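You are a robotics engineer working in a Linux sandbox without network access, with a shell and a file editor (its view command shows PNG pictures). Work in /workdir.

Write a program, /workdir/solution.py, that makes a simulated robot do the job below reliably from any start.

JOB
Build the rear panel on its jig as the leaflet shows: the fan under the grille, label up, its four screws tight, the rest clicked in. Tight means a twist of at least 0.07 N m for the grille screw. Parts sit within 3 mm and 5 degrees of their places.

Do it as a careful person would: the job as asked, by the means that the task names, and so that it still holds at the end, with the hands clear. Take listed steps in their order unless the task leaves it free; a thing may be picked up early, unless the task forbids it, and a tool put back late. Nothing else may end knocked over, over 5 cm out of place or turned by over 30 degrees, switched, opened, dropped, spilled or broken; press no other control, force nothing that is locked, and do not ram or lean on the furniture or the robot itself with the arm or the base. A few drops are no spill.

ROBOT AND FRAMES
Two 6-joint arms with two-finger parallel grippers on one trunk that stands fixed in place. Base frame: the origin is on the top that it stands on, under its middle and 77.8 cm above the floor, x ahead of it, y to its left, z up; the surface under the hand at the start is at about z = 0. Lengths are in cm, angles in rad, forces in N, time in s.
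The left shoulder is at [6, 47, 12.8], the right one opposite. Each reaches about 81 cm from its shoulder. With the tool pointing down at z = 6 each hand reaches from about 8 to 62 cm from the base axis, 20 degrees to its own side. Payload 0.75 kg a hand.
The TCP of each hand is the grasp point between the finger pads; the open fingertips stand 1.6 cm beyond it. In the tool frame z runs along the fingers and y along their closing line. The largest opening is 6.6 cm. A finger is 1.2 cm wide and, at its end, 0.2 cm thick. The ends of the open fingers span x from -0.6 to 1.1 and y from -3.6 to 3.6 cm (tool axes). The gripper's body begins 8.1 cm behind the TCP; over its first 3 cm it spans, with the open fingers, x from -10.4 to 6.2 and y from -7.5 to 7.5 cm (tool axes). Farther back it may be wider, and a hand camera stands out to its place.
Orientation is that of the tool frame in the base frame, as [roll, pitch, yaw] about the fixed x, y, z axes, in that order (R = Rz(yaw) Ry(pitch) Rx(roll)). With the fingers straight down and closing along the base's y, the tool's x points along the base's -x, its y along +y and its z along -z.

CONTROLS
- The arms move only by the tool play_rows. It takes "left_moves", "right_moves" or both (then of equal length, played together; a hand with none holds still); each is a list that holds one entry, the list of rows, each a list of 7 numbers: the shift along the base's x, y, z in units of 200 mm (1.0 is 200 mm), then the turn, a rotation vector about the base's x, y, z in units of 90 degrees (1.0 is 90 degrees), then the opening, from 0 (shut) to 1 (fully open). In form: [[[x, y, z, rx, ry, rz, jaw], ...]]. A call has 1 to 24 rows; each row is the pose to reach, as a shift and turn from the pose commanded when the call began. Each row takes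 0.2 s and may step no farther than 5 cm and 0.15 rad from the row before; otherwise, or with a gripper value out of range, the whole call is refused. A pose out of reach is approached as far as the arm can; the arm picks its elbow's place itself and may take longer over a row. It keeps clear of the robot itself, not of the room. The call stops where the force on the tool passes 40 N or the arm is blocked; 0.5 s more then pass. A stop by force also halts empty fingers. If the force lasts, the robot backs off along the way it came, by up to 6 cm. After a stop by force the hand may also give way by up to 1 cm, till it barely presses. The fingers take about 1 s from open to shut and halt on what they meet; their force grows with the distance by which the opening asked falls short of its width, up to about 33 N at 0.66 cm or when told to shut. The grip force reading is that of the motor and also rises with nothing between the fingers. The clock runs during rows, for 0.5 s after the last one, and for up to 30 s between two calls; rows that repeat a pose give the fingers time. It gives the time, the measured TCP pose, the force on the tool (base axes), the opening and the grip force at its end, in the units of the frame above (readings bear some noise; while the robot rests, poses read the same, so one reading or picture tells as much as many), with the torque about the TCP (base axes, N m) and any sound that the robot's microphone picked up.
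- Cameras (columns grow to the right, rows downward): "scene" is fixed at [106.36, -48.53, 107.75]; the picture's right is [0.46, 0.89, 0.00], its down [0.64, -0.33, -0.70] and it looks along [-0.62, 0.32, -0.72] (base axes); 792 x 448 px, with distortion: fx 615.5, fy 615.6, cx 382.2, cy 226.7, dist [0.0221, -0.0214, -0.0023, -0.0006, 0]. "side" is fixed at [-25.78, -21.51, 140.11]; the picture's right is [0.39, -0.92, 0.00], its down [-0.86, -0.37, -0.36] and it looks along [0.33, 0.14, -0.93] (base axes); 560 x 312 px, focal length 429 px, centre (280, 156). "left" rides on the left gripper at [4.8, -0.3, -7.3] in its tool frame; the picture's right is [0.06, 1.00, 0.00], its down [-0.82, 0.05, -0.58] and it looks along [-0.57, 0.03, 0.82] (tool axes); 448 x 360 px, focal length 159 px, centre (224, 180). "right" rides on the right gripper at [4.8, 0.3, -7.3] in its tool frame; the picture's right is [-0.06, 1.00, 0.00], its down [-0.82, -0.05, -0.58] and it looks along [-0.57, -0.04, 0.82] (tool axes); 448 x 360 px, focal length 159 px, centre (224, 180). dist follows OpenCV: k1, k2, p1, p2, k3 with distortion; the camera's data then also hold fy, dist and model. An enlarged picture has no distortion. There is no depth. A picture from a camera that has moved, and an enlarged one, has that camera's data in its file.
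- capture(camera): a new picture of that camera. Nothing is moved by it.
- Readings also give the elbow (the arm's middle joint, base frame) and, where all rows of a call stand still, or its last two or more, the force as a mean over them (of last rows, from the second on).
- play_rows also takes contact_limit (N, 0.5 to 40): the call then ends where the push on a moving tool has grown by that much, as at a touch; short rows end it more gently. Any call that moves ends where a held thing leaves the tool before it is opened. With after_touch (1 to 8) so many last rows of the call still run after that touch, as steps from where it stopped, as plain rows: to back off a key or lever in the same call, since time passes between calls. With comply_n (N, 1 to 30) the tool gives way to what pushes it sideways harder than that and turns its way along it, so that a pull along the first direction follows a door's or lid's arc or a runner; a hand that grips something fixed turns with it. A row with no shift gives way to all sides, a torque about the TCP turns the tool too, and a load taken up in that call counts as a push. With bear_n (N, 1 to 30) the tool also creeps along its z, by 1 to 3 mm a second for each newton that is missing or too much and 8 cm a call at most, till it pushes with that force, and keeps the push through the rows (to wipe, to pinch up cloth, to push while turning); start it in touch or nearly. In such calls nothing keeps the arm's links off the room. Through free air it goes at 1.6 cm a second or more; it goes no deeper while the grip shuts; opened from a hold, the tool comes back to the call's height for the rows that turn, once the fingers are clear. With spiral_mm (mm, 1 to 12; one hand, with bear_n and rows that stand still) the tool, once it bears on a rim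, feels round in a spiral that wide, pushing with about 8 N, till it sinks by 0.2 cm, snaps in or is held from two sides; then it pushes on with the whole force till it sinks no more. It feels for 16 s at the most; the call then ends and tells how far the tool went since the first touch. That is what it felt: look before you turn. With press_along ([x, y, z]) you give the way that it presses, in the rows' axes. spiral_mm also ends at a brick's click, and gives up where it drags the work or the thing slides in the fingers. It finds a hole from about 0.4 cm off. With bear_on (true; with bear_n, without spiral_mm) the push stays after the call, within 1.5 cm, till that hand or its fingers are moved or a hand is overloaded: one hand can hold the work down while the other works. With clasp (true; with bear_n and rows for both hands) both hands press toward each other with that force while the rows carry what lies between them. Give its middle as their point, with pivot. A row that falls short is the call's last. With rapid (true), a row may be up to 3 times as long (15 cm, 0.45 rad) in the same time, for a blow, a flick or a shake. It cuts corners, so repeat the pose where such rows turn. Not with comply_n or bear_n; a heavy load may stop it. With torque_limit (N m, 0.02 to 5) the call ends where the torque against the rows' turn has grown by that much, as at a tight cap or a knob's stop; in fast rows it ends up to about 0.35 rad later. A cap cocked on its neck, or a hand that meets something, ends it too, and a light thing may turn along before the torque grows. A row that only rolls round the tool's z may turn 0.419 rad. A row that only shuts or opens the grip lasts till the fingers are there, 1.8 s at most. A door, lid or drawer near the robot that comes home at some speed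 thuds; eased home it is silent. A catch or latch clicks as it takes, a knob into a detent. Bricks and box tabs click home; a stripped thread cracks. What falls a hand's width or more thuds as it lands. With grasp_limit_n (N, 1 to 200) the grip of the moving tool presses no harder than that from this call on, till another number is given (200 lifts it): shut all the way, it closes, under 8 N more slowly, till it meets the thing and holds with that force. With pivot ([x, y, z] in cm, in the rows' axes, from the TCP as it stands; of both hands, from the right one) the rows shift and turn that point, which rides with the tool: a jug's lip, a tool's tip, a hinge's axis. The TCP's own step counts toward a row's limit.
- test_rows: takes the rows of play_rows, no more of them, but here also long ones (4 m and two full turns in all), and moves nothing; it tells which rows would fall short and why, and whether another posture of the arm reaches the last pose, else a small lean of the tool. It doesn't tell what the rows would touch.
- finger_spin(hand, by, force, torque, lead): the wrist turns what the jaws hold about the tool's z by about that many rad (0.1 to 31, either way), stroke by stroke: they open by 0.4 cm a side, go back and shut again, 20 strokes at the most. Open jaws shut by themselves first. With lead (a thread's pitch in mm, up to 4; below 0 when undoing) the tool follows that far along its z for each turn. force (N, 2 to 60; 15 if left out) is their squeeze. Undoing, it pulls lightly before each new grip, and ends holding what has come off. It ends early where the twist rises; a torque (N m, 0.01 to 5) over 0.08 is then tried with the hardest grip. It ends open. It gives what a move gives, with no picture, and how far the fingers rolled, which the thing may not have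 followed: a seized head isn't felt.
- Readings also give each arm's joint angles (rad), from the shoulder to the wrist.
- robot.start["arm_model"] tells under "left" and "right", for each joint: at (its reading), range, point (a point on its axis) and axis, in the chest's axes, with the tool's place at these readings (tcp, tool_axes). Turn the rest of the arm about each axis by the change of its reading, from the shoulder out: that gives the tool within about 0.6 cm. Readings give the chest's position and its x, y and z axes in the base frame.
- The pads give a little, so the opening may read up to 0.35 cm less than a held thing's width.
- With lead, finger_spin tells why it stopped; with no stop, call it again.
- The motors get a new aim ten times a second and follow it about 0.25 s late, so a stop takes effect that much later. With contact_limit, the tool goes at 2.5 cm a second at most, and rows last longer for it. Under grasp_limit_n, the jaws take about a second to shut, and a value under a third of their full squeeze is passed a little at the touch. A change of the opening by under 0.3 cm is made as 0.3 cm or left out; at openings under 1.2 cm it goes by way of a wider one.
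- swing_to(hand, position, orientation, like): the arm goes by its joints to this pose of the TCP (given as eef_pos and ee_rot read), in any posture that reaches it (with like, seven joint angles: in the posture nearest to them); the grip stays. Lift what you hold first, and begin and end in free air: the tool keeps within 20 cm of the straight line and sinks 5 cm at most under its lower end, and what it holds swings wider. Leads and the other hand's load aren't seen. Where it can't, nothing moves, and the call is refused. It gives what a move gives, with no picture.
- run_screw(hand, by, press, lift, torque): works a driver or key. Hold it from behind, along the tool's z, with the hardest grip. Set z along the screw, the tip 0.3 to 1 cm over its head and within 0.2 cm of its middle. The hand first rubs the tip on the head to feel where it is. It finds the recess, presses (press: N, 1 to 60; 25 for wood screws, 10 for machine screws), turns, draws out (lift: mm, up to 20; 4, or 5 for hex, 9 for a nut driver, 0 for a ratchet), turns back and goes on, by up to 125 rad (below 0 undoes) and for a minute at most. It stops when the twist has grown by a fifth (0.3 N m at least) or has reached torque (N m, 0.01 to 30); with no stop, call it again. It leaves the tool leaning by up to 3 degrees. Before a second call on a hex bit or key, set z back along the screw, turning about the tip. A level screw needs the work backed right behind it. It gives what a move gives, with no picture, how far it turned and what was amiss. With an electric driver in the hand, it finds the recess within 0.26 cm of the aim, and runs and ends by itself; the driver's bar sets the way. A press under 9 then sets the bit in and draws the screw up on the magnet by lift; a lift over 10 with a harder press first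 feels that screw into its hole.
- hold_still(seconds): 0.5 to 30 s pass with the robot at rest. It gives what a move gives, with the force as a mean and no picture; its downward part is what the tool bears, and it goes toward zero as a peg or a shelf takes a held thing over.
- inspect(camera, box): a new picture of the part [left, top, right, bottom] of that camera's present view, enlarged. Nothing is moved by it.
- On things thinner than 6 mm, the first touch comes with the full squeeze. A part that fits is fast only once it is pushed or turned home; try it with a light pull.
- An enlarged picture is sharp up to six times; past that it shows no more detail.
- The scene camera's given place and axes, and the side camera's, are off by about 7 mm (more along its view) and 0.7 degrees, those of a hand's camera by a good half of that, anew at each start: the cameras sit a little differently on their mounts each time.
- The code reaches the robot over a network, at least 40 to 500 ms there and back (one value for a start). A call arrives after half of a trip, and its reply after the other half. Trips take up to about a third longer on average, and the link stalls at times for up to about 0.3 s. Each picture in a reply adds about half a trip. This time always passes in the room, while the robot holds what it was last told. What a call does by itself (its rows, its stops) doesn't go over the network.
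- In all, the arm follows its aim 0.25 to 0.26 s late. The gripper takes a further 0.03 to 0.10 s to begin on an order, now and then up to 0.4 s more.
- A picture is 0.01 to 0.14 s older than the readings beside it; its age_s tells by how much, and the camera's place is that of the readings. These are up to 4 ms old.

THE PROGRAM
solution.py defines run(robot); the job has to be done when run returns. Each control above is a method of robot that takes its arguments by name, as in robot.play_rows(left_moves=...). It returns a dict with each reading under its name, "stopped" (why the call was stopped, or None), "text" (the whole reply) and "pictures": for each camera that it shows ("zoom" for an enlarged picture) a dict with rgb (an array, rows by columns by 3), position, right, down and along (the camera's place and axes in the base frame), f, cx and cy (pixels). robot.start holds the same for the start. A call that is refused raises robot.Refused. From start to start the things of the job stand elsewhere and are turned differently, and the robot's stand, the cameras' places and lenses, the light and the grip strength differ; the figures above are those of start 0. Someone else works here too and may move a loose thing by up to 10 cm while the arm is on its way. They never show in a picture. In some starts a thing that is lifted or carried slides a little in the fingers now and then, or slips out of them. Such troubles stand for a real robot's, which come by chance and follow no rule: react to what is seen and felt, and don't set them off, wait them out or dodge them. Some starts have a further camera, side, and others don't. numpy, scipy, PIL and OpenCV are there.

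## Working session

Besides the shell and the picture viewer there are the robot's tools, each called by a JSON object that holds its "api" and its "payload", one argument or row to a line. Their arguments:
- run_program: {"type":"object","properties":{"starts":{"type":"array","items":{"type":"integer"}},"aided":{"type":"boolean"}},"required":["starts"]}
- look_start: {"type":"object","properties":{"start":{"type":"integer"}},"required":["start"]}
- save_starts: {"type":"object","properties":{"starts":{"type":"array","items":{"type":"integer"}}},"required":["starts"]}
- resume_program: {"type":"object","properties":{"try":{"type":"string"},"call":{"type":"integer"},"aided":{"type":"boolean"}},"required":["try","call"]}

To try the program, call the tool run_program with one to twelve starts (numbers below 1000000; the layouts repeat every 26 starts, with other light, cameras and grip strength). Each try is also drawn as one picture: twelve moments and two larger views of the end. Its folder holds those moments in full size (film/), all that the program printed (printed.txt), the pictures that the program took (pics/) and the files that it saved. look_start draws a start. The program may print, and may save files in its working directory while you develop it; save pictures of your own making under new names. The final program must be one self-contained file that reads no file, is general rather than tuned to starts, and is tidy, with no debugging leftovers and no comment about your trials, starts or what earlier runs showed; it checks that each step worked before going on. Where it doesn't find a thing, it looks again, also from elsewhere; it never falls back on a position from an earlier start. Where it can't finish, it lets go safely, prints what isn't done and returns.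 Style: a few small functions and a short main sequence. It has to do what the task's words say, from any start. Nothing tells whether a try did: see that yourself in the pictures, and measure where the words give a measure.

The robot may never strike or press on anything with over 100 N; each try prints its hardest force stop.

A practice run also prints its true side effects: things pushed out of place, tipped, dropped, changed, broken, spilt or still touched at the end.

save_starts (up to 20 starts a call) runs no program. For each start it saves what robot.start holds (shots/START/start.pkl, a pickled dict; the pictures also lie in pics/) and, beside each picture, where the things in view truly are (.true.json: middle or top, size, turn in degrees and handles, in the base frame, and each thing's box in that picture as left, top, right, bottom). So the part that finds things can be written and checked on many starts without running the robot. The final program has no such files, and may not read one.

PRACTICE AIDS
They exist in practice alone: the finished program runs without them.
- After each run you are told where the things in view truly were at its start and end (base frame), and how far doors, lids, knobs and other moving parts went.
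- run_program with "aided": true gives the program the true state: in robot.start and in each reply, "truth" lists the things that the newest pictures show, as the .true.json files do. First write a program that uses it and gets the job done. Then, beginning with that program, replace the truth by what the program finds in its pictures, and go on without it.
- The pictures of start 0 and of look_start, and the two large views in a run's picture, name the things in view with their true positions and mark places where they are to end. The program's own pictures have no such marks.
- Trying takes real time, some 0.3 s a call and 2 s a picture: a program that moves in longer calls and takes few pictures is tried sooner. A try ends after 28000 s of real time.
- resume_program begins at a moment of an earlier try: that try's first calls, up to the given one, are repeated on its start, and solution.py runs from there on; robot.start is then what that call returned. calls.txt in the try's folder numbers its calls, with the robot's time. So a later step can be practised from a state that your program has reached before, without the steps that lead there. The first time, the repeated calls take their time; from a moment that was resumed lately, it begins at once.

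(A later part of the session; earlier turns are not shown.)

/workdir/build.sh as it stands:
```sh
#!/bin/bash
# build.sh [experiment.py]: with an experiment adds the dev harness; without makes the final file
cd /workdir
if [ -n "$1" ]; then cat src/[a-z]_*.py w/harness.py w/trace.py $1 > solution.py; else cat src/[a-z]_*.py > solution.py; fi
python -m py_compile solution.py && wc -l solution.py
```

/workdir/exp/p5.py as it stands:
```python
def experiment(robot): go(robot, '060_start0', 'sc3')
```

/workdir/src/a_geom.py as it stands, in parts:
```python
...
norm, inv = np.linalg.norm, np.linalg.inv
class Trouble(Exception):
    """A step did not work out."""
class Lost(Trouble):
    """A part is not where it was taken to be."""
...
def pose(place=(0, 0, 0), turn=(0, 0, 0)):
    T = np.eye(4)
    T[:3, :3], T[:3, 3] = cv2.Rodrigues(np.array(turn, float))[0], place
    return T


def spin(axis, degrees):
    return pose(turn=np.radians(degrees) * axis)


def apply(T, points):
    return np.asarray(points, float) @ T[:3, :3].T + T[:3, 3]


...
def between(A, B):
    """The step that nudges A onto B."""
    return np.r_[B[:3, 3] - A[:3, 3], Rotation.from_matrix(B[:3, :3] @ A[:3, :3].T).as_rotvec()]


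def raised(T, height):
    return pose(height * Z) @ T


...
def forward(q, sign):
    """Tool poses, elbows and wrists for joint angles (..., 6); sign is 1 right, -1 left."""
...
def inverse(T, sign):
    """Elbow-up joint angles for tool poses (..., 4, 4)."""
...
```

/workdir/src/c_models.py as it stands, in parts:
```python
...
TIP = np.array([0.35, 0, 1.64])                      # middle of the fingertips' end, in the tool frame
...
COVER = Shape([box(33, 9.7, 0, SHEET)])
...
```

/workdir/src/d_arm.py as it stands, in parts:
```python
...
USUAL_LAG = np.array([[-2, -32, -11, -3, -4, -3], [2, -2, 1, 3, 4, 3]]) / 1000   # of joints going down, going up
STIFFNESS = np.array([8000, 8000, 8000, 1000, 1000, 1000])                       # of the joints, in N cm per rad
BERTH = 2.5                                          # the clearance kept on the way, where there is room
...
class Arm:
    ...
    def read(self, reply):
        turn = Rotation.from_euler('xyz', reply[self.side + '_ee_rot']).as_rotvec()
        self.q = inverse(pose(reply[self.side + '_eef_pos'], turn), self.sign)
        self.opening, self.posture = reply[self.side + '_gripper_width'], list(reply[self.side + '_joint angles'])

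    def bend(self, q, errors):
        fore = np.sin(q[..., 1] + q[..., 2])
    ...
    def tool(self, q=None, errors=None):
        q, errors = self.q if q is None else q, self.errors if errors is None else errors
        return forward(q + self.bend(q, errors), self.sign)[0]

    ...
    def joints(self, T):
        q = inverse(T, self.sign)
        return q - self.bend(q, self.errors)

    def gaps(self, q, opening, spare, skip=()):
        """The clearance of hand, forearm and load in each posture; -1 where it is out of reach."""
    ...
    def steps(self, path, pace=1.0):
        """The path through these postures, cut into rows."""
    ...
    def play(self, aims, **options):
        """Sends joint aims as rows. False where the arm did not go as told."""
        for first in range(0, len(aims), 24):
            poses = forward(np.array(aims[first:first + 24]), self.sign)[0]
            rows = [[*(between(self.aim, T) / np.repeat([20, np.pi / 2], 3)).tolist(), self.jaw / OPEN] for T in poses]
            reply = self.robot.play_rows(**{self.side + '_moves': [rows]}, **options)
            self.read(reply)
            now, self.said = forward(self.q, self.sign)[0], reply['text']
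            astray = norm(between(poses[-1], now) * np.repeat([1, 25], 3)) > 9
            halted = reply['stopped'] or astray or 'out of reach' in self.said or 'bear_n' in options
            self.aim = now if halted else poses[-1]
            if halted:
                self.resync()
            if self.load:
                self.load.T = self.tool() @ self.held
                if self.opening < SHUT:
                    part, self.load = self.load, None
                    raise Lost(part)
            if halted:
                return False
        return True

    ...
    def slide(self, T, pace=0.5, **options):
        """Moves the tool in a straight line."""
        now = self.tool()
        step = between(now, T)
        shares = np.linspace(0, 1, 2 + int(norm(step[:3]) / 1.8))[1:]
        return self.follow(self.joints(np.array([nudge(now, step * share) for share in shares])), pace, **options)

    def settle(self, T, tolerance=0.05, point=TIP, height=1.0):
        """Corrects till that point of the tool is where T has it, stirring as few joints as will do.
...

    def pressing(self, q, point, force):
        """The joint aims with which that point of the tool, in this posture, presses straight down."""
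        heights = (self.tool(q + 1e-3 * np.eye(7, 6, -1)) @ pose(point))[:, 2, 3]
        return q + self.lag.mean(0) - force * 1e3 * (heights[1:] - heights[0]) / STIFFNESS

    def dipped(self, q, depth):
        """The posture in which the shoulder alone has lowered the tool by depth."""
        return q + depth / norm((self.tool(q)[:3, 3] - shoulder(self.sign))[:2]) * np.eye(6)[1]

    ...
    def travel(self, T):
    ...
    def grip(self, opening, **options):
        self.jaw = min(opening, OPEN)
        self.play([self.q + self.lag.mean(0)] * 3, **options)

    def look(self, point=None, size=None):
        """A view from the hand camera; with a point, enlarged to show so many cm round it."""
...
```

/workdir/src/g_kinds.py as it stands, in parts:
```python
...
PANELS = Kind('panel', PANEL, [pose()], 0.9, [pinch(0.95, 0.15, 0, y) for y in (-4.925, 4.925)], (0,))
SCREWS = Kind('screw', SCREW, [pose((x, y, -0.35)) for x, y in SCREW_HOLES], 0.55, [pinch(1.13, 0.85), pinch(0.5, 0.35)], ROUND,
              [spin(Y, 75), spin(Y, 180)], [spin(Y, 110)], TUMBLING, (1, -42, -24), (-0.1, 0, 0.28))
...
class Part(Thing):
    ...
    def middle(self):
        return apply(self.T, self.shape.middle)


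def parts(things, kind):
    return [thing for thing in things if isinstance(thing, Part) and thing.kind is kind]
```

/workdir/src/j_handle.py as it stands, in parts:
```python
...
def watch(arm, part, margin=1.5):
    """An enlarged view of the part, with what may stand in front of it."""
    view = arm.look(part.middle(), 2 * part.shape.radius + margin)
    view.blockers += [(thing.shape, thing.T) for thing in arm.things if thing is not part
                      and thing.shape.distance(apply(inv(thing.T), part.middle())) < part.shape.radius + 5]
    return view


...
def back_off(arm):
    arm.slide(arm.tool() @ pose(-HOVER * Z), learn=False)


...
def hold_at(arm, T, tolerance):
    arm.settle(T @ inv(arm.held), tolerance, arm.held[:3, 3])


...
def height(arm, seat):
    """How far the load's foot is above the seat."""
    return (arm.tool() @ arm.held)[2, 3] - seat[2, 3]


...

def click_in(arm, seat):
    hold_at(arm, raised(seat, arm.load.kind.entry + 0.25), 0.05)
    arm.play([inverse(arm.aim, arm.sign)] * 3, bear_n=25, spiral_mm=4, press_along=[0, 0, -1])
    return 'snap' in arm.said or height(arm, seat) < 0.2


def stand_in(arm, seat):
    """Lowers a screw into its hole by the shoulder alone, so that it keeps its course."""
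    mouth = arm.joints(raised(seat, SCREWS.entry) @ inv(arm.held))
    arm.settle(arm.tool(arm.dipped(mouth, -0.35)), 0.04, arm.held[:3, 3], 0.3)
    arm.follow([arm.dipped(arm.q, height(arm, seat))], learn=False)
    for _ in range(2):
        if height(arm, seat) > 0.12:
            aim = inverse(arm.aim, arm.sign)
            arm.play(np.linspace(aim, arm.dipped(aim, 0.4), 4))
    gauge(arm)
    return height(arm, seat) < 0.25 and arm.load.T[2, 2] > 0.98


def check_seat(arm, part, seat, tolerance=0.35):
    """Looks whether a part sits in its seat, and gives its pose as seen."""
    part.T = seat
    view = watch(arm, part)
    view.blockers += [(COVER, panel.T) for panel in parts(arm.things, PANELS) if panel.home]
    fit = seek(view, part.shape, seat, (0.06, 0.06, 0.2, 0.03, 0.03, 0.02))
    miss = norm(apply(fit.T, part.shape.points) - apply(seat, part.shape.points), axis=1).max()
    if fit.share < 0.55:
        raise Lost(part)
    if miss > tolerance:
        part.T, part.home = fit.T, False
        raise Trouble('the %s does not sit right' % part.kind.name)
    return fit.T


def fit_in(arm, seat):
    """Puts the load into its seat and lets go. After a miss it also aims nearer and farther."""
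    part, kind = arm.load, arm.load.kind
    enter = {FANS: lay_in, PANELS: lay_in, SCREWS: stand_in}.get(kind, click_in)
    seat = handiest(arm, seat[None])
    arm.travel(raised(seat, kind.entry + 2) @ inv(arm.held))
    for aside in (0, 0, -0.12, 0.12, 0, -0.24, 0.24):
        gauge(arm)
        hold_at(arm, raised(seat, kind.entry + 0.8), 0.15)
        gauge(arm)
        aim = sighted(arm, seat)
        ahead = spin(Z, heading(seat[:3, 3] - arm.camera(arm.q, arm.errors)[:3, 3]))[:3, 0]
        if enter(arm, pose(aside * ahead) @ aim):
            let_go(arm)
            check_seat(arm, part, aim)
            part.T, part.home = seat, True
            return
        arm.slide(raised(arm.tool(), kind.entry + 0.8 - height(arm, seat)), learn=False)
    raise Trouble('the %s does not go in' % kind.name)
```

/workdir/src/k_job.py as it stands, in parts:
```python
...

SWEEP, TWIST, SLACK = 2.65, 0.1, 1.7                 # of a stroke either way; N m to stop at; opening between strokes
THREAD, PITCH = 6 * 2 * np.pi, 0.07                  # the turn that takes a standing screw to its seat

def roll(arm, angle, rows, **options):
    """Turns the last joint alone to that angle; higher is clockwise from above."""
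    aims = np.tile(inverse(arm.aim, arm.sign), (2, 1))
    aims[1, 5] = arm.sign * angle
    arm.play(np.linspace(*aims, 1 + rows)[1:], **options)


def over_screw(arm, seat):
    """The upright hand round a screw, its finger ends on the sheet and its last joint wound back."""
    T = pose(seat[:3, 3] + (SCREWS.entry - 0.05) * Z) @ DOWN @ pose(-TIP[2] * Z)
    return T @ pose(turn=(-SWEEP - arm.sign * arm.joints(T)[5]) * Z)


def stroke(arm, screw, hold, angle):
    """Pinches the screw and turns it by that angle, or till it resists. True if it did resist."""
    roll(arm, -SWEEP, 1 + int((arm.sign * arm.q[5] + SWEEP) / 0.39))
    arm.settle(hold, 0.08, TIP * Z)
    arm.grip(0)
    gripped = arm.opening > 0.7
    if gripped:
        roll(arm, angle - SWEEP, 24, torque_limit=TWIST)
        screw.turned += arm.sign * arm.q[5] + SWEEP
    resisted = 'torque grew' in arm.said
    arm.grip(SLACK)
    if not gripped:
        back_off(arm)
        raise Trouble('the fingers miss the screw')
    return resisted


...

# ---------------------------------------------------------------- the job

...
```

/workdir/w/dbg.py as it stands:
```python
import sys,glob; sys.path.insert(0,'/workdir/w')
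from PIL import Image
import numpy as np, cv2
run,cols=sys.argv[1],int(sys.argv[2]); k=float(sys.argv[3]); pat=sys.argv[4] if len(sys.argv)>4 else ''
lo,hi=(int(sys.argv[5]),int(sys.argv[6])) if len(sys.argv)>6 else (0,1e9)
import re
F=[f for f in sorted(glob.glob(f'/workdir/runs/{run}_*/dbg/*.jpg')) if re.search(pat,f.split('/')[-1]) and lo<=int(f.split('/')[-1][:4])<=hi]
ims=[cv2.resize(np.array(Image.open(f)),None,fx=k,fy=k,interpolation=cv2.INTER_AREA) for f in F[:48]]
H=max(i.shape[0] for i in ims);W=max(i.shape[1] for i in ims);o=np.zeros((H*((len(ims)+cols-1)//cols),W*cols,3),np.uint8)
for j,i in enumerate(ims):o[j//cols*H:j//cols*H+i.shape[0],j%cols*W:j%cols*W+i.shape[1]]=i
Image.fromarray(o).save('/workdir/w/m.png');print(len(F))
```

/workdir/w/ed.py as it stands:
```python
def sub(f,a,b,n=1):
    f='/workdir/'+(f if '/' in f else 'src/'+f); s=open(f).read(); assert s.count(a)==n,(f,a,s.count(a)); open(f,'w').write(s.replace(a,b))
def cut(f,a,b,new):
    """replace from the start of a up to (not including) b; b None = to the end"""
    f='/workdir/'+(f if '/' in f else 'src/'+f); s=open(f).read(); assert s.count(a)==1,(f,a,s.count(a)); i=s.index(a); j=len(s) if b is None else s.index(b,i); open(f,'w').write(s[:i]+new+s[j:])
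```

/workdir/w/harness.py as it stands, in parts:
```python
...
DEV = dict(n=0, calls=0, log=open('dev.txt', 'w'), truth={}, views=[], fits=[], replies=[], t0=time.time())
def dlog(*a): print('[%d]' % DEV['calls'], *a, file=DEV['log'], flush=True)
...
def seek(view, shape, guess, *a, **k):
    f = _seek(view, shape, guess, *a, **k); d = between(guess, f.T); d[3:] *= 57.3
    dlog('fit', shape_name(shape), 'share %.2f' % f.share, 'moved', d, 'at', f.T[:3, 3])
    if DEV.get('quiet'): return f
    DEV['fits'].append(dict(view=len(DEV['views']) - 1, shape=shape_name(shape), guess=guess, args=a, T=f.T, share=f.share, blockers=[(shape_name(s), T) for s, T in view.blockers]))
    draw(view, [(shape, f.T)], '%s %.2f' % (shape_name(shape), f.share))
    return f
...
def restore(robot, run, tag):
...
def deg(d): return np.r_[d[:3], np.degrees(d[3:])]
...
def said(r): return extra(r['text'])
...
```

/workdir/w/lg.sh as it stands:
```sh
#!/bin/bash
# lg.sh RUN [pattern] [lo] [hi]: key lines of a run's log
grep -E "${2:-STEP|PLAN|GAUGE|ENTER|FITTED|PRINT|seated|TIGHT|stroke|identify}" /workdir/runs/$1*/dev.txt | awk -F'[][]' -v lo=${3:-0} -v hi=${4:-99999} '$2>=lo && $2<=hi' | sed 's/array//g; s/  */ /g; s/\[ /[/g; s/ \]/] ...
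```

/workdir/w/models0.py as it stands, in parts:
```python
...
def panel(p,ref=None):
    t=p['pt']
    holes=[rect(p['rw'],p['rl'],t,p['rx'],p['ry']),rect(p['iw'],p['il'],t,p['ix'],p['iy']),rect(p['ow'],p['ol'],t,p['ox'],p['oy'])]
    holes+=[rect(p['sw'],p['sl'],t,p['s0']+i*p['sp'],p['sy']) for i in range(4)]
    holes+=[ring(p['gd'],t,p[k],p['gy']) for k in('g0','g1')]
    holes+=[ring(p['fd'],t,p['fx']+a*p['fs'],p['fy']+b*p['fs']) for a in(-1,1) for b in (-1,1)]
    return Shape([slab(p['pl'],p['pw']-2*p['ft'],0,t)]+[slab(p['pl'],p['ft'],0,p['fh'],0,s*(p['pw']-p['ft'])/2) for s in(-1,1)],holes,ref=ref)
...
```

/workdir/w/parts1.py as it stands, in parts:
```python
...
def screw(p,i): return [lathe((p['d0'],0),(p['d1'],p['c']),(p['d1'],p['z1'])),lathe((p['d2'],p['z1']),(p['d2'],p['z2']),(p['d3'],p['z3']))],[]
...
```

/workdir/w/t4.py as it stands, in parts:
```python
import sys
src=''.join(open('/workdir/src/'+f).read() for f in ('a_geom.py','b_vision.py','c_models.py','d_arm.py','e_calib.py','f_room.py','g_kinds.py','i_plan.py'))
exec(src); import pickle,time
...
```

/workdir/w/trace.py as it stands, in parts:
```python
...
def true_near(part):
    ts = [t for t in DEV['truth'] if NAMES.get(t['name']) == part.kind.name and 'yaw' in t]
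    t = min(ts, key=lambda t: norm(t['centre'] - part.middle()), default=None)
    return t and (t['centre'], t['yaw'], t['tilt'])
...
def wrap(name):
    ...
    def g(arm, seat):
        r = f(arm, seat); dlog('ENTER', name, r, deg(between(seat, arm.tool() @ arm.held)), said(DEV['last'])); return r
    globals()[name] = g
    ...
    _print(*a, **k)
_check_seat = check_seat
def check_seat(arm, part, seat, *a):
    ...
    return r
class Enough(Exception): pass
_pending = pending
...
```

```bash
cd /workdir; python - <<'E'
exec(open('/workdir/w/ed.py').read())
sub('d_arm.py','np.array([8000, 8000, 8000, 1000, 1000, 1000])                       #','np.array([8, 25, 35, 2, 12, 1]) * 1000                               #')
cut('d_arm.py','    def pressing(self','    def dipped(','''    def press(self, q, point, force):
        """Aims beyond this posture so far that, held there, that point of the tool presses straight down."""
        heights = (self.tool(q + 1e-3 * np.eye(7, 6, -1)) @ pose(point))[:, 2, 3]
        aim = q + self.lag.mean(0) - force * 1e3 * (heights[1:] - heights[0]) / STIFFNESS
        self.play([*self.steps([inverse(self.aim, self.sign), aim], 0.15), aim])

''')
sub('d_arm.py','''self.opening, self.posture = reply[self.side + '_gripper_width'], list(reply[self.side + '_joint angles'])
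''','''self.opening, self.posture = reply[self.side + '_gripper_width'], list(reply[self.side + '_joint angles'])
        self.twist, self.said = reply[self.side + '_moment'][2], self.said + reply['text']
''')
sub('d_arm.py',"now, self.said = forward(self.q, self.sign)[0], reply['text']","now = forward(self.q, self.sign)[0]")
sub('d_arm.py','''False where the arm did not go as told."""
''','''False where the arm did not go as told."""
        self.said = ''
''')
cut('j_handle.py','def click_in(','def stand_in(','''def click_in(arm, seat):
    """Feels a part into its hole, then presses harder and harder till it snaps."""
    entry = arm.load.kind.entry
    hold_at(arm, raised(seat, entry + 0.25), 0.05)
    arm.play([inverse(arm.aim, arm.sign)] * 3, bear_n=10, spiral_mm=4, press_along=[0, 0, -1])
    for force in (12, 17, 22, 27, 32):
        if 'snap' not in arm.said and height(arm, seat) < entry + 0.1:
            arm.press(arm.joints(seat @ inv(arm.held)), arm.held[:3, 3], force)
    return 'snap' in arm.said


''')
cut('j_handle.py','def check_seat(','def fit_in(','''def in_seat(arm, part, seat):
    """The pose of a part as it is seen in this seat; None if it is not seen there."""
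    part.T = seat
    view = watch(arm, part)
    view.blockers += [(COVER, panel.T) for panel in parts(arm.things, PANELS) if panel.home]
    fit = seek(view, part.shape, seat, (0.06, 0.06, 0.2, 0.03, 0.03, 0.02))
    return fit.T if fit.share > 0.5 else None


def check_seat(arm, part, seat):
    """Looks whether a part that was let go sits in its seat, if need be from other sides too."""
    for turn in (0, 35, -70):
        if turn:
            arm.slide(raised(arm.tool(), 1) @ spin(Z, turn), 1)
        seen = in_seat(arm, part, seat)
        if seen is not None and norm(apply(seen, part.shape.points) - apply(seat, part.shape.points), axis=1).max() < 0.35:
            return
    if seen is None:
        raise Lost(part)
    part.T = seen
    raise Trouble('the %s does not sit right' % part.kind.name)


''')
cut('k_job.py','SWEEP, TWIST, SLACK','THREAD, PITCH','''SWEEP, SLACK = 2.65, 1.7                             # of a stroke either way; the opening between strokes
TWIST, MOST_TWIST = 0.15, 0.35                       # N m read at a tight screw, the wrist's friction included; to stop at
''')
cut('k_job.py','def stroke(','# ---------------------------------------------------------------- the job','''def stroke(arm, screw, hold, angle, force):
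    """Pinches the screw, the fingers pressing on the sheet with that force, and turns it. True if it resisted."""
    roll(arm, -SWEEP, 1 + int((arm.sign * arm.q[5] + SWEEP) / 0.39))
    arm.settle(hold, 0.08, TIP * Z)
    arm.jaw = 0
    arm.press(arm.q, TIP, force)
    gripped = arm.opening > 0.7
    if gripped:
        roll(arm, angle - SWEEP, 10 + int(2 * angle), torque_limit=MOST_TWIST)
        screw.turned += arm.sign * arm.q[5] + SWEEP
    resisted = arm.twist > TWIST or 'torque grew' in arm.said
    arm.grip(SLACK)
    if not gripped:
        back_off(arm)
        raise Trouble('the fingers miss the screw')
    return resisted


def tighten(arms, doubt, screw, seat):
    """Runs a screw down with the fingers, then tightens it in the middle of their pads, where they hold best."""
    arm = max(arms, key=lambda arm: arm.gaps(arm.joints(over_screw(arm, seat))[None], SLACK, 0, arm.things)[0])
    arm.jaw, resisted = SLACK, 0
    arm.travel(raised(over_screw(arm, seat), 2))
    seen = in_seat(arm, screw, raised(seat, -PITCH * min(screw.turned, THREAD) / 2 / np.pi))
    if seen is None and doubt > 1:
        raise Lost(screw)
    hold = over_screw(arm, seat if seen is None else pose((*seen[:2, 3], seat[2, 3])))
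    arm.settle(raised(hold, 0.8), point=TIP * Z)
    while screw.turned < THREAD - 1:
        stroke(arm, screw, hold @ pose(-0.1 * X), min(2 * SWEEP, THREAD - screw.turned), 3)
    for _ in range(8):
        resisted += resisted < 3 and stroke(arm, screw, hold @ pose(-TIP[0] * X), 1.1, 15)
    back_off(arm)
    seen = in_seat(arm, screw, raised(seat, -PITCH * THREAD / 2 / np.pi))
    screw.tight = resisted == 3 and (seen is None or seen[2, 3] < screw.T[2, 3] + 0.2)


''')
cut('w/trace.py','_check_seat = check_seat','class Enough','''_in_seat = in_seat
def in_seat(arm, part, seat):
    T = _in_seat(arm, part, seat); dlog('SEATED', part.kind.name, T is not None and deg(between(seat, T)), true_near(part)); return T
_stroke = stroke
def stroke(arm, screw, hold, angle, force):
    r = _stroke(arm, screw, hold, angle, force); p = DEV['replies'][-2]
    if force > 5 or r: dlog('STROKE', r, 'turned %.2f' % screw.turned, 'w', p[arm.side + '_gripper_width'], 'M', p[arm.side + '_moment'][2], 'Fz', p[arm.side + '_ft_force'][2])
    return r
''')
sub('w/trace.py',"said(DEV['last']))","force(arm), 'snap' in arm.said)")
E
./build.sh exp/p5.py
```

```text
1697 solution.py
```

{"api": "resume_program", "payload": {
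  "try": "060_start0",
  "call": 712,
  "aided": true
}}

```text
start 0: the program ran to its end; ended at 2961 s after 798 calls; force stops 0; side effects: none; picture: runs/065_start0/film.png
truly, at the start (base frame, cm): exhaust fan middle [15.1, -4.4, 1.3], turned -85.0 degrees; rear panel middle [40.4, 1.8, 0.8], turned -90.0 degrees; grille screw middle [32.8, -8.6, 0.7], turned 41.0 degrees; grille screw middle [26.7, -5.8, 1.4], turned -34.0 degrees; grille screw middle [36.3, -19.0, 0.4], turned 0.0 degrees; power inlet middle [33.5, 45.3, 1.3], turned 176.0 degrees; snap-in rocker middle [25.5, 34.8, 0.8], turned -49.0 degrees; port blank middle [33.0, 25.5, 0.9], turned -155.0 degrees; grommet middle [22.8, -46.9, 0.7], turned 113.0 degrees; grommet middle [14.6, -30.0, 0.7], turned 161.0 degrees; slot blank middle [49.0, 23.5, 0.9], turned -67.0 degrees; slot blank middle [40.6, 37.5, 0.9], turned 177.0 degrees; slot blank middle [21.9, 27.4, 0.9], turned -115.0 degrees; slot blank middle [17.6, 15.4, 0.9], turned -177.0 degrees; cross screwdriver middle [34.5, -28.6, 10.1], turned -90.0 degrees; rear panel leaflet middle [59.3, -2.6, 13.3], turned -89.0 degrees
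truly, at the end (base frame, cm): exhaust fan middle [25.8, 6.0, 2.3], turned -90.0 degrees; rear panel middle [25.8, -2.0, 4.3], turned -90.0 degrees; power inlet middle [23.8, 12.0, 3.1], turned -90.0 degrees; snap-in rocker middle [27.9, 12.0, 3.4], turned -90.0 degrees; port blank middle [23.7, -4.2, 4.0], turned 90.0 degrees; grommet middle [28.2, -6.4, 3.7], turned 171.0 degrees; grommet middle [28.2, -2.0, 3.7], turned 180.0 degrees; slot blank middle [25.8, -15.0, 4.0], turned 90.0 degrees; slot blank middle [25.8, -17.0, 4.0], turned 90.0 degrees; slot blank middle [25.8, -13.0, 4.0], turned 90.0 degrees; slot blank middle [25.8, -10.9, 4.0], turned -90.0 degrees; electric cross screwdriver middle [34.4, -37.3, 15.9], turned -90.0 degrees; way bar (green end pushed in: it drives in; red: o middle [33.9, -37.3, 10.8], slid to 0.5 (shut -0.5, open 0.5); cross screwdriver middle [34.5, -28.6, 10.1], turned -90.0 degrees
truly, parts that move: exhaust fan rotor turns from 0 (shut) to 360 (open) degrees: -0 at the start, -0 to 0.4 on the way, 0.3 at the end; way bar (green end pushed in: it drives in; red: o slides from -5 (shut) to 5 (open) mm: 5 at the start, 5 to 5 on the way, 5 at the end
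[1033] fit rocker 1: the rocker is not where it was
[1510] undone []
[1510] real 698 s, 1510 calls
```

```bash
cd /workdir; W=130 w/lg.sh 065 "STROKE|SEATED|PRINT|ENTER"
```

```text
[714] SEATED screw [0.02 -0.06 -0.01 0.3 -0.25 0.01] ([23.3, 8.5, 3.8], -138.0, 0)
[760] STROKE False turned 38.09 w 0.76 M 0.1 Fz 5.9
[765] STROKE False turned 39.18 w 0.74 M 0.14 Fz 5.7
[770] STROKE False turned 40.26 w 0.74 M 0.14 Fz 4.8
[775] STROKE False turned 41.35 w 0.78 M 0.13 Fz 4.1
[780] STROKE True turned 42.43 w 0.74 M 0.2 Fz 9.3
[785] STROKE True turned 43.51 w 0.74 M 0.17 Fz 7.7
[791] STROKE True turned 44.59 w 0.74 M 0.16 Fz 5.4
[793] SEATED screw [-0.02 -0.01 0.03 0.42 -0.84 -0.09] ([23.3, 8.5, 3.4], 140.0, 0)
[795] SEATED screw [-0.02 -0.06 -0.01 -1.76 0.44 -0.08] ([28.3, 3.5, 3.8], -53.0, 0)
[840] STROKE False turned 38.10 w 0.78 M 0.14 Fz 5.5
[845] STROKE True turned 39.18 w 0.74 M 0.18 Fz 5.7
[853] STROKE True turned 40.27 w 0.74 M 0.17 Fz 9.1
[858] STROKE True turned 41.35 w 0.74 M 0.19 Fz 5.1
[860] SEATED screw [-0.04 -0. 0.03 0.3 -1.04 -0.12] ([28.3, 3.5, 3.4], -76.0, 0)
[862] SEATED screw [0.01 -0.06 -0.02 -1.66 0.17 0.06] ([28.3, 8.5, 3.8], -86.0, 0)
[913] STROKE False turned 38.11 w 0.78 M 0.1 Fz 7.0
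[921] STROKE True turned 39.19 w 0.74 M 0.2 Fz 6.4
[929] STROKE True turned 40.27 w 0.72 M 0.2 Fz 6.6
[937] STROKE True turned 41.35 w 0.78 M 0.17 Fz 6.9
[939] SEATED screw [-0.04 0.02 0.02 0.32 -0.87 -0.02] ([28.3, 8.5, 3.4], -161.0, 0)
[941] SEATED screw [-0.02 -0.05 0.02 -1.92 -0.68 -0.04] ([23.3, 3.5, 3.8], 155.0, 0)
[996] STROKE True turned 38.09 w 0.78 M 0.18 Fz 9.6
[1006] STROKE False turned 39.17 w 0.74 M 0.09 Fz 13.9
[1012] STROKE True turned 40.25 w 0.78 M 0.21 Fz 7.7
[1017] STROKE False turned 41.33 w 0.78 M 0.15 Fz 6.7
[1022] STROKE False turned 42.41 w 0.78 M 0.14 Fz 7.3
[1028] STROKE True turned 43.49 w 0.72 M 0.18 Fz 7.7
[1030] SEATED screw [-0.02 0.01 0.05 0.12 -1.05 -0.09] ([23.3, 3.5, 3.4], 88.0, 0)
[1033] PRINT fit rocker 1: the rocker is not where it was
[1077] ENTER click_in True [-0.01 0.01 0.14 -0.17 -0.32 -0.03] [0.3, -0.8, 0.2] True
[1080] SEATED rocker [0.01 0.1 0.09 1.55 -0.16 0.15] ([27.9, 12.0, 3.4], -90.0, 0)
[1110] ENTER click_in True [0.01 0.06 -0.11 0.12 -0.17 -0.12] [2.9, -5.1, 18.2] True
[1113] SEATED inlet [-0.02 0.07 -0.14 -0.39 -0.15 -0.36] ([23.8, 12.0, 3.1], -90.0, 0)
[1140] ENTER click_in True [-0.19 -0.06 -0.09 -0.21 0.18 -0.16] [-0.5, -1.3, 25.4] True
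[1143] SEATED port blank [-0.1 -0.06 0.02 -0.05 -0.26 0.38] ([23.7, -4.2, 4.0], 90.0, 0)
[1174] ENTER click_in True [0.03 0.11 -0.15 3.02 -1.23 0.62] [-0.4, -1.2, -0.7] True
[1177] SEATED grommet [-0.02 -0. -0.01 -0.35 0.17 0.1] ([28.2, -2.0, 3.7], 180.0, 0)
[1210] ENTER click_in True [-0.01 -0.01 -0.23 0.25 0.22 -0.27] [3.4, 4.8, 22.3] True
[1213] SEATED grommet [0. 0.02 -0. -0.52 0.45 -0.07] ([28.2, -6.4, 3.7], 171.0, 0)
[1269] ENTER click_in True [-0.02 0.03 -0.06 1.85 -0.83 -0.08] [2.0, 3.2, -2.0] True
[1272] SEATED slot blank [-0.03 -0.01 -0.15 -0.03 -0.07 -0.13] ([25.8, -10.9, 4.0], -90.0, 0)
[1320] ENTER click_in True [-0.06 -0.03 -0.13 0.14 -0.05 0.04] [2.8, 6.6, 23.2] True
[1323] SEATED slot blank [-0.05 0.02 0. -0.69 0.07 -0.13] ([25.8, -12.9, 4.0], 90.0, 0)
[1379] ENTER click_in True [0.05 0.01 -0.15 0.31 -0.1 0.14] [5.0, 7.0, 23.0] True
[1382] SEATED slot blank [0.01 0.02 -0.06 0.02 0.17 0.04] ([25.8, -15.0, 4.0], 90.0, 0)
[1429] ENTER click_in False [-0.01 -0.03 -0.08 0.44 -0.05 0.21] [2.1, 2.9, 20.7] False
[1455] ENTER click_in False [0. 0.27 -0.01 0.53 -0.43 0.2] [3.8, 17.5, 12.6] False
[1477] ENTER click_in False [0.16 0.22 -0.03 0.2 -0.51 0.41] [9.1, 29.0, 15.2] False
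[1501] ENTER click_in True [-0.07 0.03 -0.05 0.47 -0.17 0.31] [0.5, 3.1, -0.4] True
[1504] SEATED slot blank [0. 0.02 0.04 0.02 -0.35 0.19] ([25.8, -17.0, 4.0], 90.0, 0)
[1510] PRINT real 698 s, 1510 calls
```

```bash
cd /workdir; W=175 w/lg.sh 065 "GAUGE|fit panel|bear_n|ENTER" 1405 1502 | sed 's/{.*}//'; python w/dbg.py 065 4 .7 'slot|panel' 1410 1465
```

```text
[1412] GAUGE slot blank change [0.03 -0.01 0.04 -0.39 -0.16 -0.06] vs nominal [-0.01 0.01 -0.06 -0.12 0.56 0.04] w 0.38 depth 10.66
[1415] GAUGE slot blank change [0.01 0.01 -0.02 0.9 -0.22 0.13] vs nominal [-0.02 0.01 -0.04 -1.02 0.34 -0.08] w 0.38 depth 10.68
[1417] GAUGE slot blank change [0.03 0.01 -0.01 0.32 0.35 0.04] vs nominal [-0.05 0.02 -0.03 -1.34 0.69 -0.12] w 0.38 depth 10.71
[1418] fit panel share 0.81 moved [0.09 -0.01 -0.02 -0.05 -0.01 -0.2] at [26.57 -1.9 3.48]
[1418] fit panel share 0.99 moved [-0.01 0. -0. -0. 0. 0.03] at [26.56 -1.89 3.48]
[1423] play_rows right  t 2825.9 [26.25, -17.71, 5.8] F [15.4, 6.9, 11.5] w 0.38 33.0 the right tool
[1429] ENTER click_in False [-0.01 -0.03 -0.08 0.44 -0.05 0.21] [2.1, 2.9, 20.7] False
[1431] GAUGE slot blank change [-0.02 -0.02 0.13 -0.69 -0.05 -0.04] vs nominal [-0.04 0. -0.16 -0.64 0.64 -0.08] w 0.38 depth 10.59
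[1437] GAUGE slot blank change [-0.01 -0.01 0.02 -0.55 0.14 0.13] vs nominal [-0.03 -0.01 -0.17 -0.09 0.78 -0.21] w 0.4 depth 10.58
[1438] fit panel share 0.66 moved [0.08 -0.29 -0.01 -0.01 0.07 -0.19] at [26.57 -2.18 3.49]
[1438] fit panel share 0.95 moved [-0. -0. 0. 0. 0. 0.02] at [26.56 -2.18 3.49]
[1449] play_rows right  t 2868.9 [26.35, -17.65, 5.71] F [-1.7, -2.1, -2.8] w 0.38 33.2 stopped in r
[1455] ENTER click_in False [0. 0.27 -0.01 0.53 -0.43 0.2] [3.8, 17.5, 12.6] False
[1457] GAUGE slot blank change [-0. -0.02 0. -1.02 0.26 0.] vs nominal [-0.03 -0.02 -0.17 0.93 1.04 -0.22] w 0.4 depth 10.58
[1459] GAUGE slot blank change [-0. -0.02 0. -0.6 0.19 0.24] vs nominal [-0.02 -0.04 -0.17 1.53 1.23 -0.47] w 0.4 depth 10.58
[1460] fit panel share 0.65 moved [0.08 -0.26 0.02 0.07 0.09 -0.21] at [26.56 -2.14 3.52]
[1460] fit panel share 0.93 moved [-0. -0. 0. 0. 0. 0.02] at [26.56 -2.15 3.52]
[1471] play_rows right  t 2904.2 [26.31, -17.64, 5.69] F [-0.2, -0.7, -0.8] w 0.38 33.1 stopped in r
[1477] ENTER click_in False [0.16 0.22 -0.03 0.2 -0.51 0.41] [9.1, 29.0, 15.2] False
[1479] GAUGE slot blank change [0.01 0.05 -0. 2.63 -0.43 -0.54] vs nominal [-0.04 0.01 -0.17 -1.09 0.81 0.12] w 0.38 depth 10.59
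[1488] GAUGE slot blank change [0.04 0. -0.03 0.2 0.19 0.23] vs nominal [-0.08 0.02 -0.14 -1.29 1. -0.11] w 0.38 depth 10.63
[1489] fit panel share 0.82 moved [0.02 -0.03 -0.03 -0.06 0.19 -0.04] at [26.5 -1.91 3.47]
[1489] fit panel share 0.98 moved [0. 0. -0. -0. -0. -0.] at [26.5 -1.91 3.47]
[1500] play_rows right  t 2944.8 [26.29, -17.61, 5.72] F [0.4, 1.0, 0.6] w 0.38 32.7 stopped in row 
[1501] ENTER click_in True [-0.07 0.03 -0.05 0.47 -0.17 0.31] [0.5, 3.1, -0.4] True
13
```

View /workdir/w/m.png

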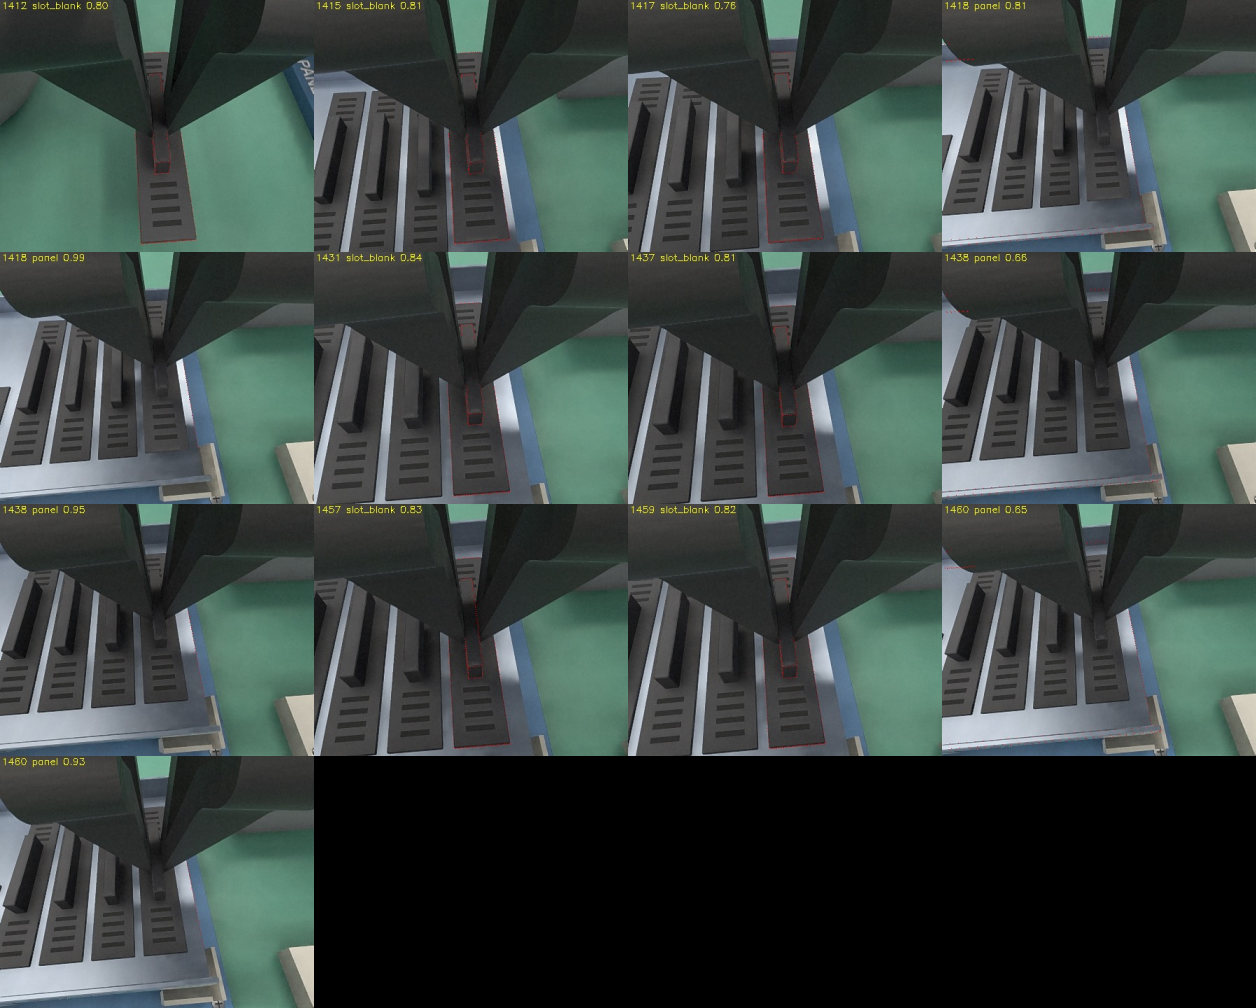

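```bash
cd /workdir; python - <<'E'
exec(open('/workdir/w/ed.py').read())
cut('j_handle.py','    for force in (12, 17',"    return 'snap' in arm.said","""    q = arm.joints(raised(arm.tool(), -height(arm, seat)))
    for force in range(15, 60, 5):
        if 'snap' in arm.said or height(arm, seat) > entry + 0.1 or arm.thrust > 31:
            break
        arm.press(q, arm.held[:3, 3], force)
""")
sub('d_arm.py',"""        self.twist, self.said = reply[self.side + '_moment'][2], self.said + reply['text']
""","""        self.thrust, self.twist = reply[self.side + '_ft_force'][2], reply[self.side + '_moment'][2]
        self.said += reply['text']
""")
E
cat > exp/e21.py <<'E'
def yaw_of(arm, screw):
    arm.look(screw.middle(), 4); return true_near(screw)[1]
def experiment(robot):
    arms, things, jig = restore(robot, '065_start0', 'rocker1'); arm = arms[0]
    for screw, total, forces in zip(parts(things, SCREWS), (82, 23, 75, 67), ([26] * 10, [-1, -1, -1, 0, 0, 26, 26, 26], [-1, 32, 32, 32, 32, 32, 32], [-1, -1])):
        seat = raised(screw.T, 0.42); arm.jaw = SLACK
        arm.travel(raised(over_screw(arm, seat), 2)); seen = in_seat(arm, screw, screw.T)
        hold = over_screw(arm, pose((*seen[:2, 3], seat[2, 3]))) @ pose(-0.35 * X)
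        arm.settle(raised(hold, 0.8), point=TIP * Z); y = yaw_of(arm, screw)
        for F in forces:
            arm.settle(hold, 0.08, TIP * Z); arm.jaw = 0; arm.press(arm.q, TIP, max(F, 0)); out = []
            for a in (0.4, 0.8, 1.2) if F < 0 else (1.1,):
                roll(arm, a - SWEEP, 4 if F < 0 else 10); out.append('[M%.2f w%.2f Fz%.0f%s]' % (arm.twist, arm.opening, arm.thrust, ' CRACK' * ('heard' in arm.said)))
            arm.grip(SLACK); y2 = yaw_of(arm, screw); total += (y - y2 + 180) % 360 - 180; y = y2
            dlog('RES', screw.T[:2, 3].round(), F, total, *out); roll(arm, -SWEEP, 4)
        back_off(arm)
E
./build.sh exp/e21.py
```

```text
1715 solution.py
```

{"api": "resume_program", "payload": {
  "try": "065_start0",
  "call": 1030,
  "aided": true
}}

```text
start 0: the program ran to its end; ended at 2427 s after 247 calls; force stops 0; side effects: none; picture: runs/066_start0/film.png
truly, at the start (base frame, cm): exhaust fan middle [15.1, -4.4, 1.3], turned -85.0 degrees; rear panel middle [40.4, 1.8, 0.8], turned -90.0 degrees; grille screw middle [32.8, -8.6, 0.7], turned 41.0 degrees; grille screw middle [26.7, -5.8, 1.4], turned -34.0 degrees; grille screw middle [36.3, -19.0, 0.4], turned 0.0 degrees; power inlet middle [33.5, 45.3, 1.3], turned 176.0 degrees; snap-in rocker middle [25.5, 34.8, 0.8], turned -49.0 degrees; port blank middle [33.0, 25.5, 0.9], turned -155.0 degrees; grommet middle [22.8, -46.9, 0.7], turned 113.0 degrees; grommet middle [14.6, -30.0, 0.7], turned 161.0 degrees; slot blank middle [49.0, 23.5, 0.9], turned -67.0 degrees; slot blank middle [40.6, 37.5, 0.9], turned 177.0 degrees; slot blank middle [21.9, 27.4, 0.9], turned -115.0 degrees; slot blank middle [17.6, 15.4, 0.9], turned -177.0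 degrees; cross screwdriver middle [34.5, -28.6, 10.1], turned -90.0 degrees; rear panel leaflet middle [59.3, -2.6, 13.3], turned -89.0 degrees
truly, at the end (base frame, cm): exhaust fan middle [25.8, 6.0, 2.3], turned -90.0 degrees; rear panel middle [25.8, -2.0, 4.3], turned -90.0 degrees; grille screw middle [23.3, 8.5, 3.4], turned 138.0 degrees; grille screw middle [28.3, 3.5, 3.4], turned -122.0 degrees; grille screw middle [23.3, 3.5, 3.4], turned 89.0 degrees; grille screw middle [28.3, 8.5, 3.4], turned 176.0 degrees; power inlet middle [33.5, 45.3, 1.3], turned 176.0 degrees; snap-in rocker middle [25.5, 34.8, 0.8], turned -49.0 degrees; port blank middle [33.0, 25.5, 0.9], turned -155.0 degrees; grommet middle [22.8, -46.9, 0.7], turned 113.0 degrees; grommet middle [14.6, -30.0, 0.7], turned 161.0 degrees; slot blank middle [49.0, 23.5, 0.9], turned -67.0 degrees; slot blank middle [40.6, 37.5, 0.9], turned 177.0 degrees; slot blank middle [21.9, 27.4, 0.9], turned -115.0 degrees; slot blank middle [17.6, 15.4, 0.9], turned -177.0 degrees; exhaust fan rotor middle [25.8, 6.0, 2.2], turned to -0.2 degrees (shut 0.0, open 360.0)
truly, parts that move: exhaust fan rotor turns from 0 (shut) to 360 (open) degrees: -0 at the start, -0.5 to 0.4 on the way, -0.2 at the end
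[1277] real 530 s, 1277 calls
```

```bash
cd /workdir; W=300 w/lg.sh 066 "RES|PRINT"; grep -c heard runs/066*/dev.txt
```

```text
[1041] RES [29. 9.] 26 87.0 [M0.17 w0.78 Fz20]
[1048] RES [29. 9.] 26 91.0 [M0.16 w0.78 Fz16]
[1057] RES [29. 9.] 26 91.0 [M0.22 w0.74 Fz14]
[1064] RES [29. 9.] 26 92.0 [M0.16 w0.74 Fz15]
[1074] RES [29. 9.] 26 96.0 [M0.15 w0.78 Fz19]
[1081] RES [29. 9.] 26 100.0 [M0.11 w0.78 Fz14]
[1088] RES [29. 9.] 26 102.0 [M0.16 w0.76 Fz15]
[1096] RES [29. 9.] 26 102.0 [M0.15 w0.74 Fz15]
[1103] RES [29. 9.] 26 106.0 [M0.12 w0.78 Fz14]
[1109] RES [29. 9.] 26 106.0 [M0.15 w0.74 Fz15]
[1124] RES [29. 4.] -1 26.0 [M0.05 w0.74 Fz-3] [M0.09 w0.74 Fz-3] [M0.17 w0.74 Fz-4]
[1133] RES [29. 4.] -1 28.0 [M0.16 w0.74 Fz-0] [M0.04 w0.76 Fz-1] [M0.15 w0.74 Fz-0]
[1142] RES [29. 4.] -1 29.0 [M0.10 w0.78 Fz0] [M0.08 w0.74 Fz0] [M0.14 w0.74 Fz0]
[1152] RES [29. 4.] 0 30.0 [M0.21 w0.74 Fz-0]
[1159] RES [29. 4.] 0 31.0 [M0.17 w0.72 Fz-1]
[1167] RES [29. 4.] 26 68.0 [M0.15 w0.78 Fz13]
[1174] RES [29. 4.] 26 69.0 [M0.26 w0.74 Fz15]
[1182] RES [29. 4.] 26 69.0 [M0.21 w0.74 Fz16]
[1206] RES [24. 9.] -1 75.0 [M0.09 w0.74 Fz0] [M0.07 w0.74 Fz0] [M0.17 w0.76 Fz-1]
[1213] RES [24. 9.] 32 76.0 [M0.17 w0.74 Fz23]
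[1220] RES [24. 9.] 32 76.0 [M0.14 w0.74 Fz18]
[1226] RES [24. 9.] 32 77.0 [M0.20 w0.74 Fz19]
[1232] RES [24. 9.] 32 77.0 [M0.18 w0.74 Fz21]
[1238] RES [24. 9.] 32 77.0 [M0.17 w0.74 Fz19]
[1247] RES [24. 9.] 32 78.0 [M0.22 w0.74 Fz19]
[1265] RES [24. 4.] -1 67.0 [M0.08 w0.78 Fz-5] [M0.13 w0.78 Fz-6] [M0.13 w0.74 Fz-7]
[1275] RES [24. 4.] -1 67.0 [M0.13 w0.74 Fz0] [M0.12 w0.72 Fz-0] [M0.16 w0.74 Fz-1]
[1277] PRINT real 530 s, 1277 calls
0
```

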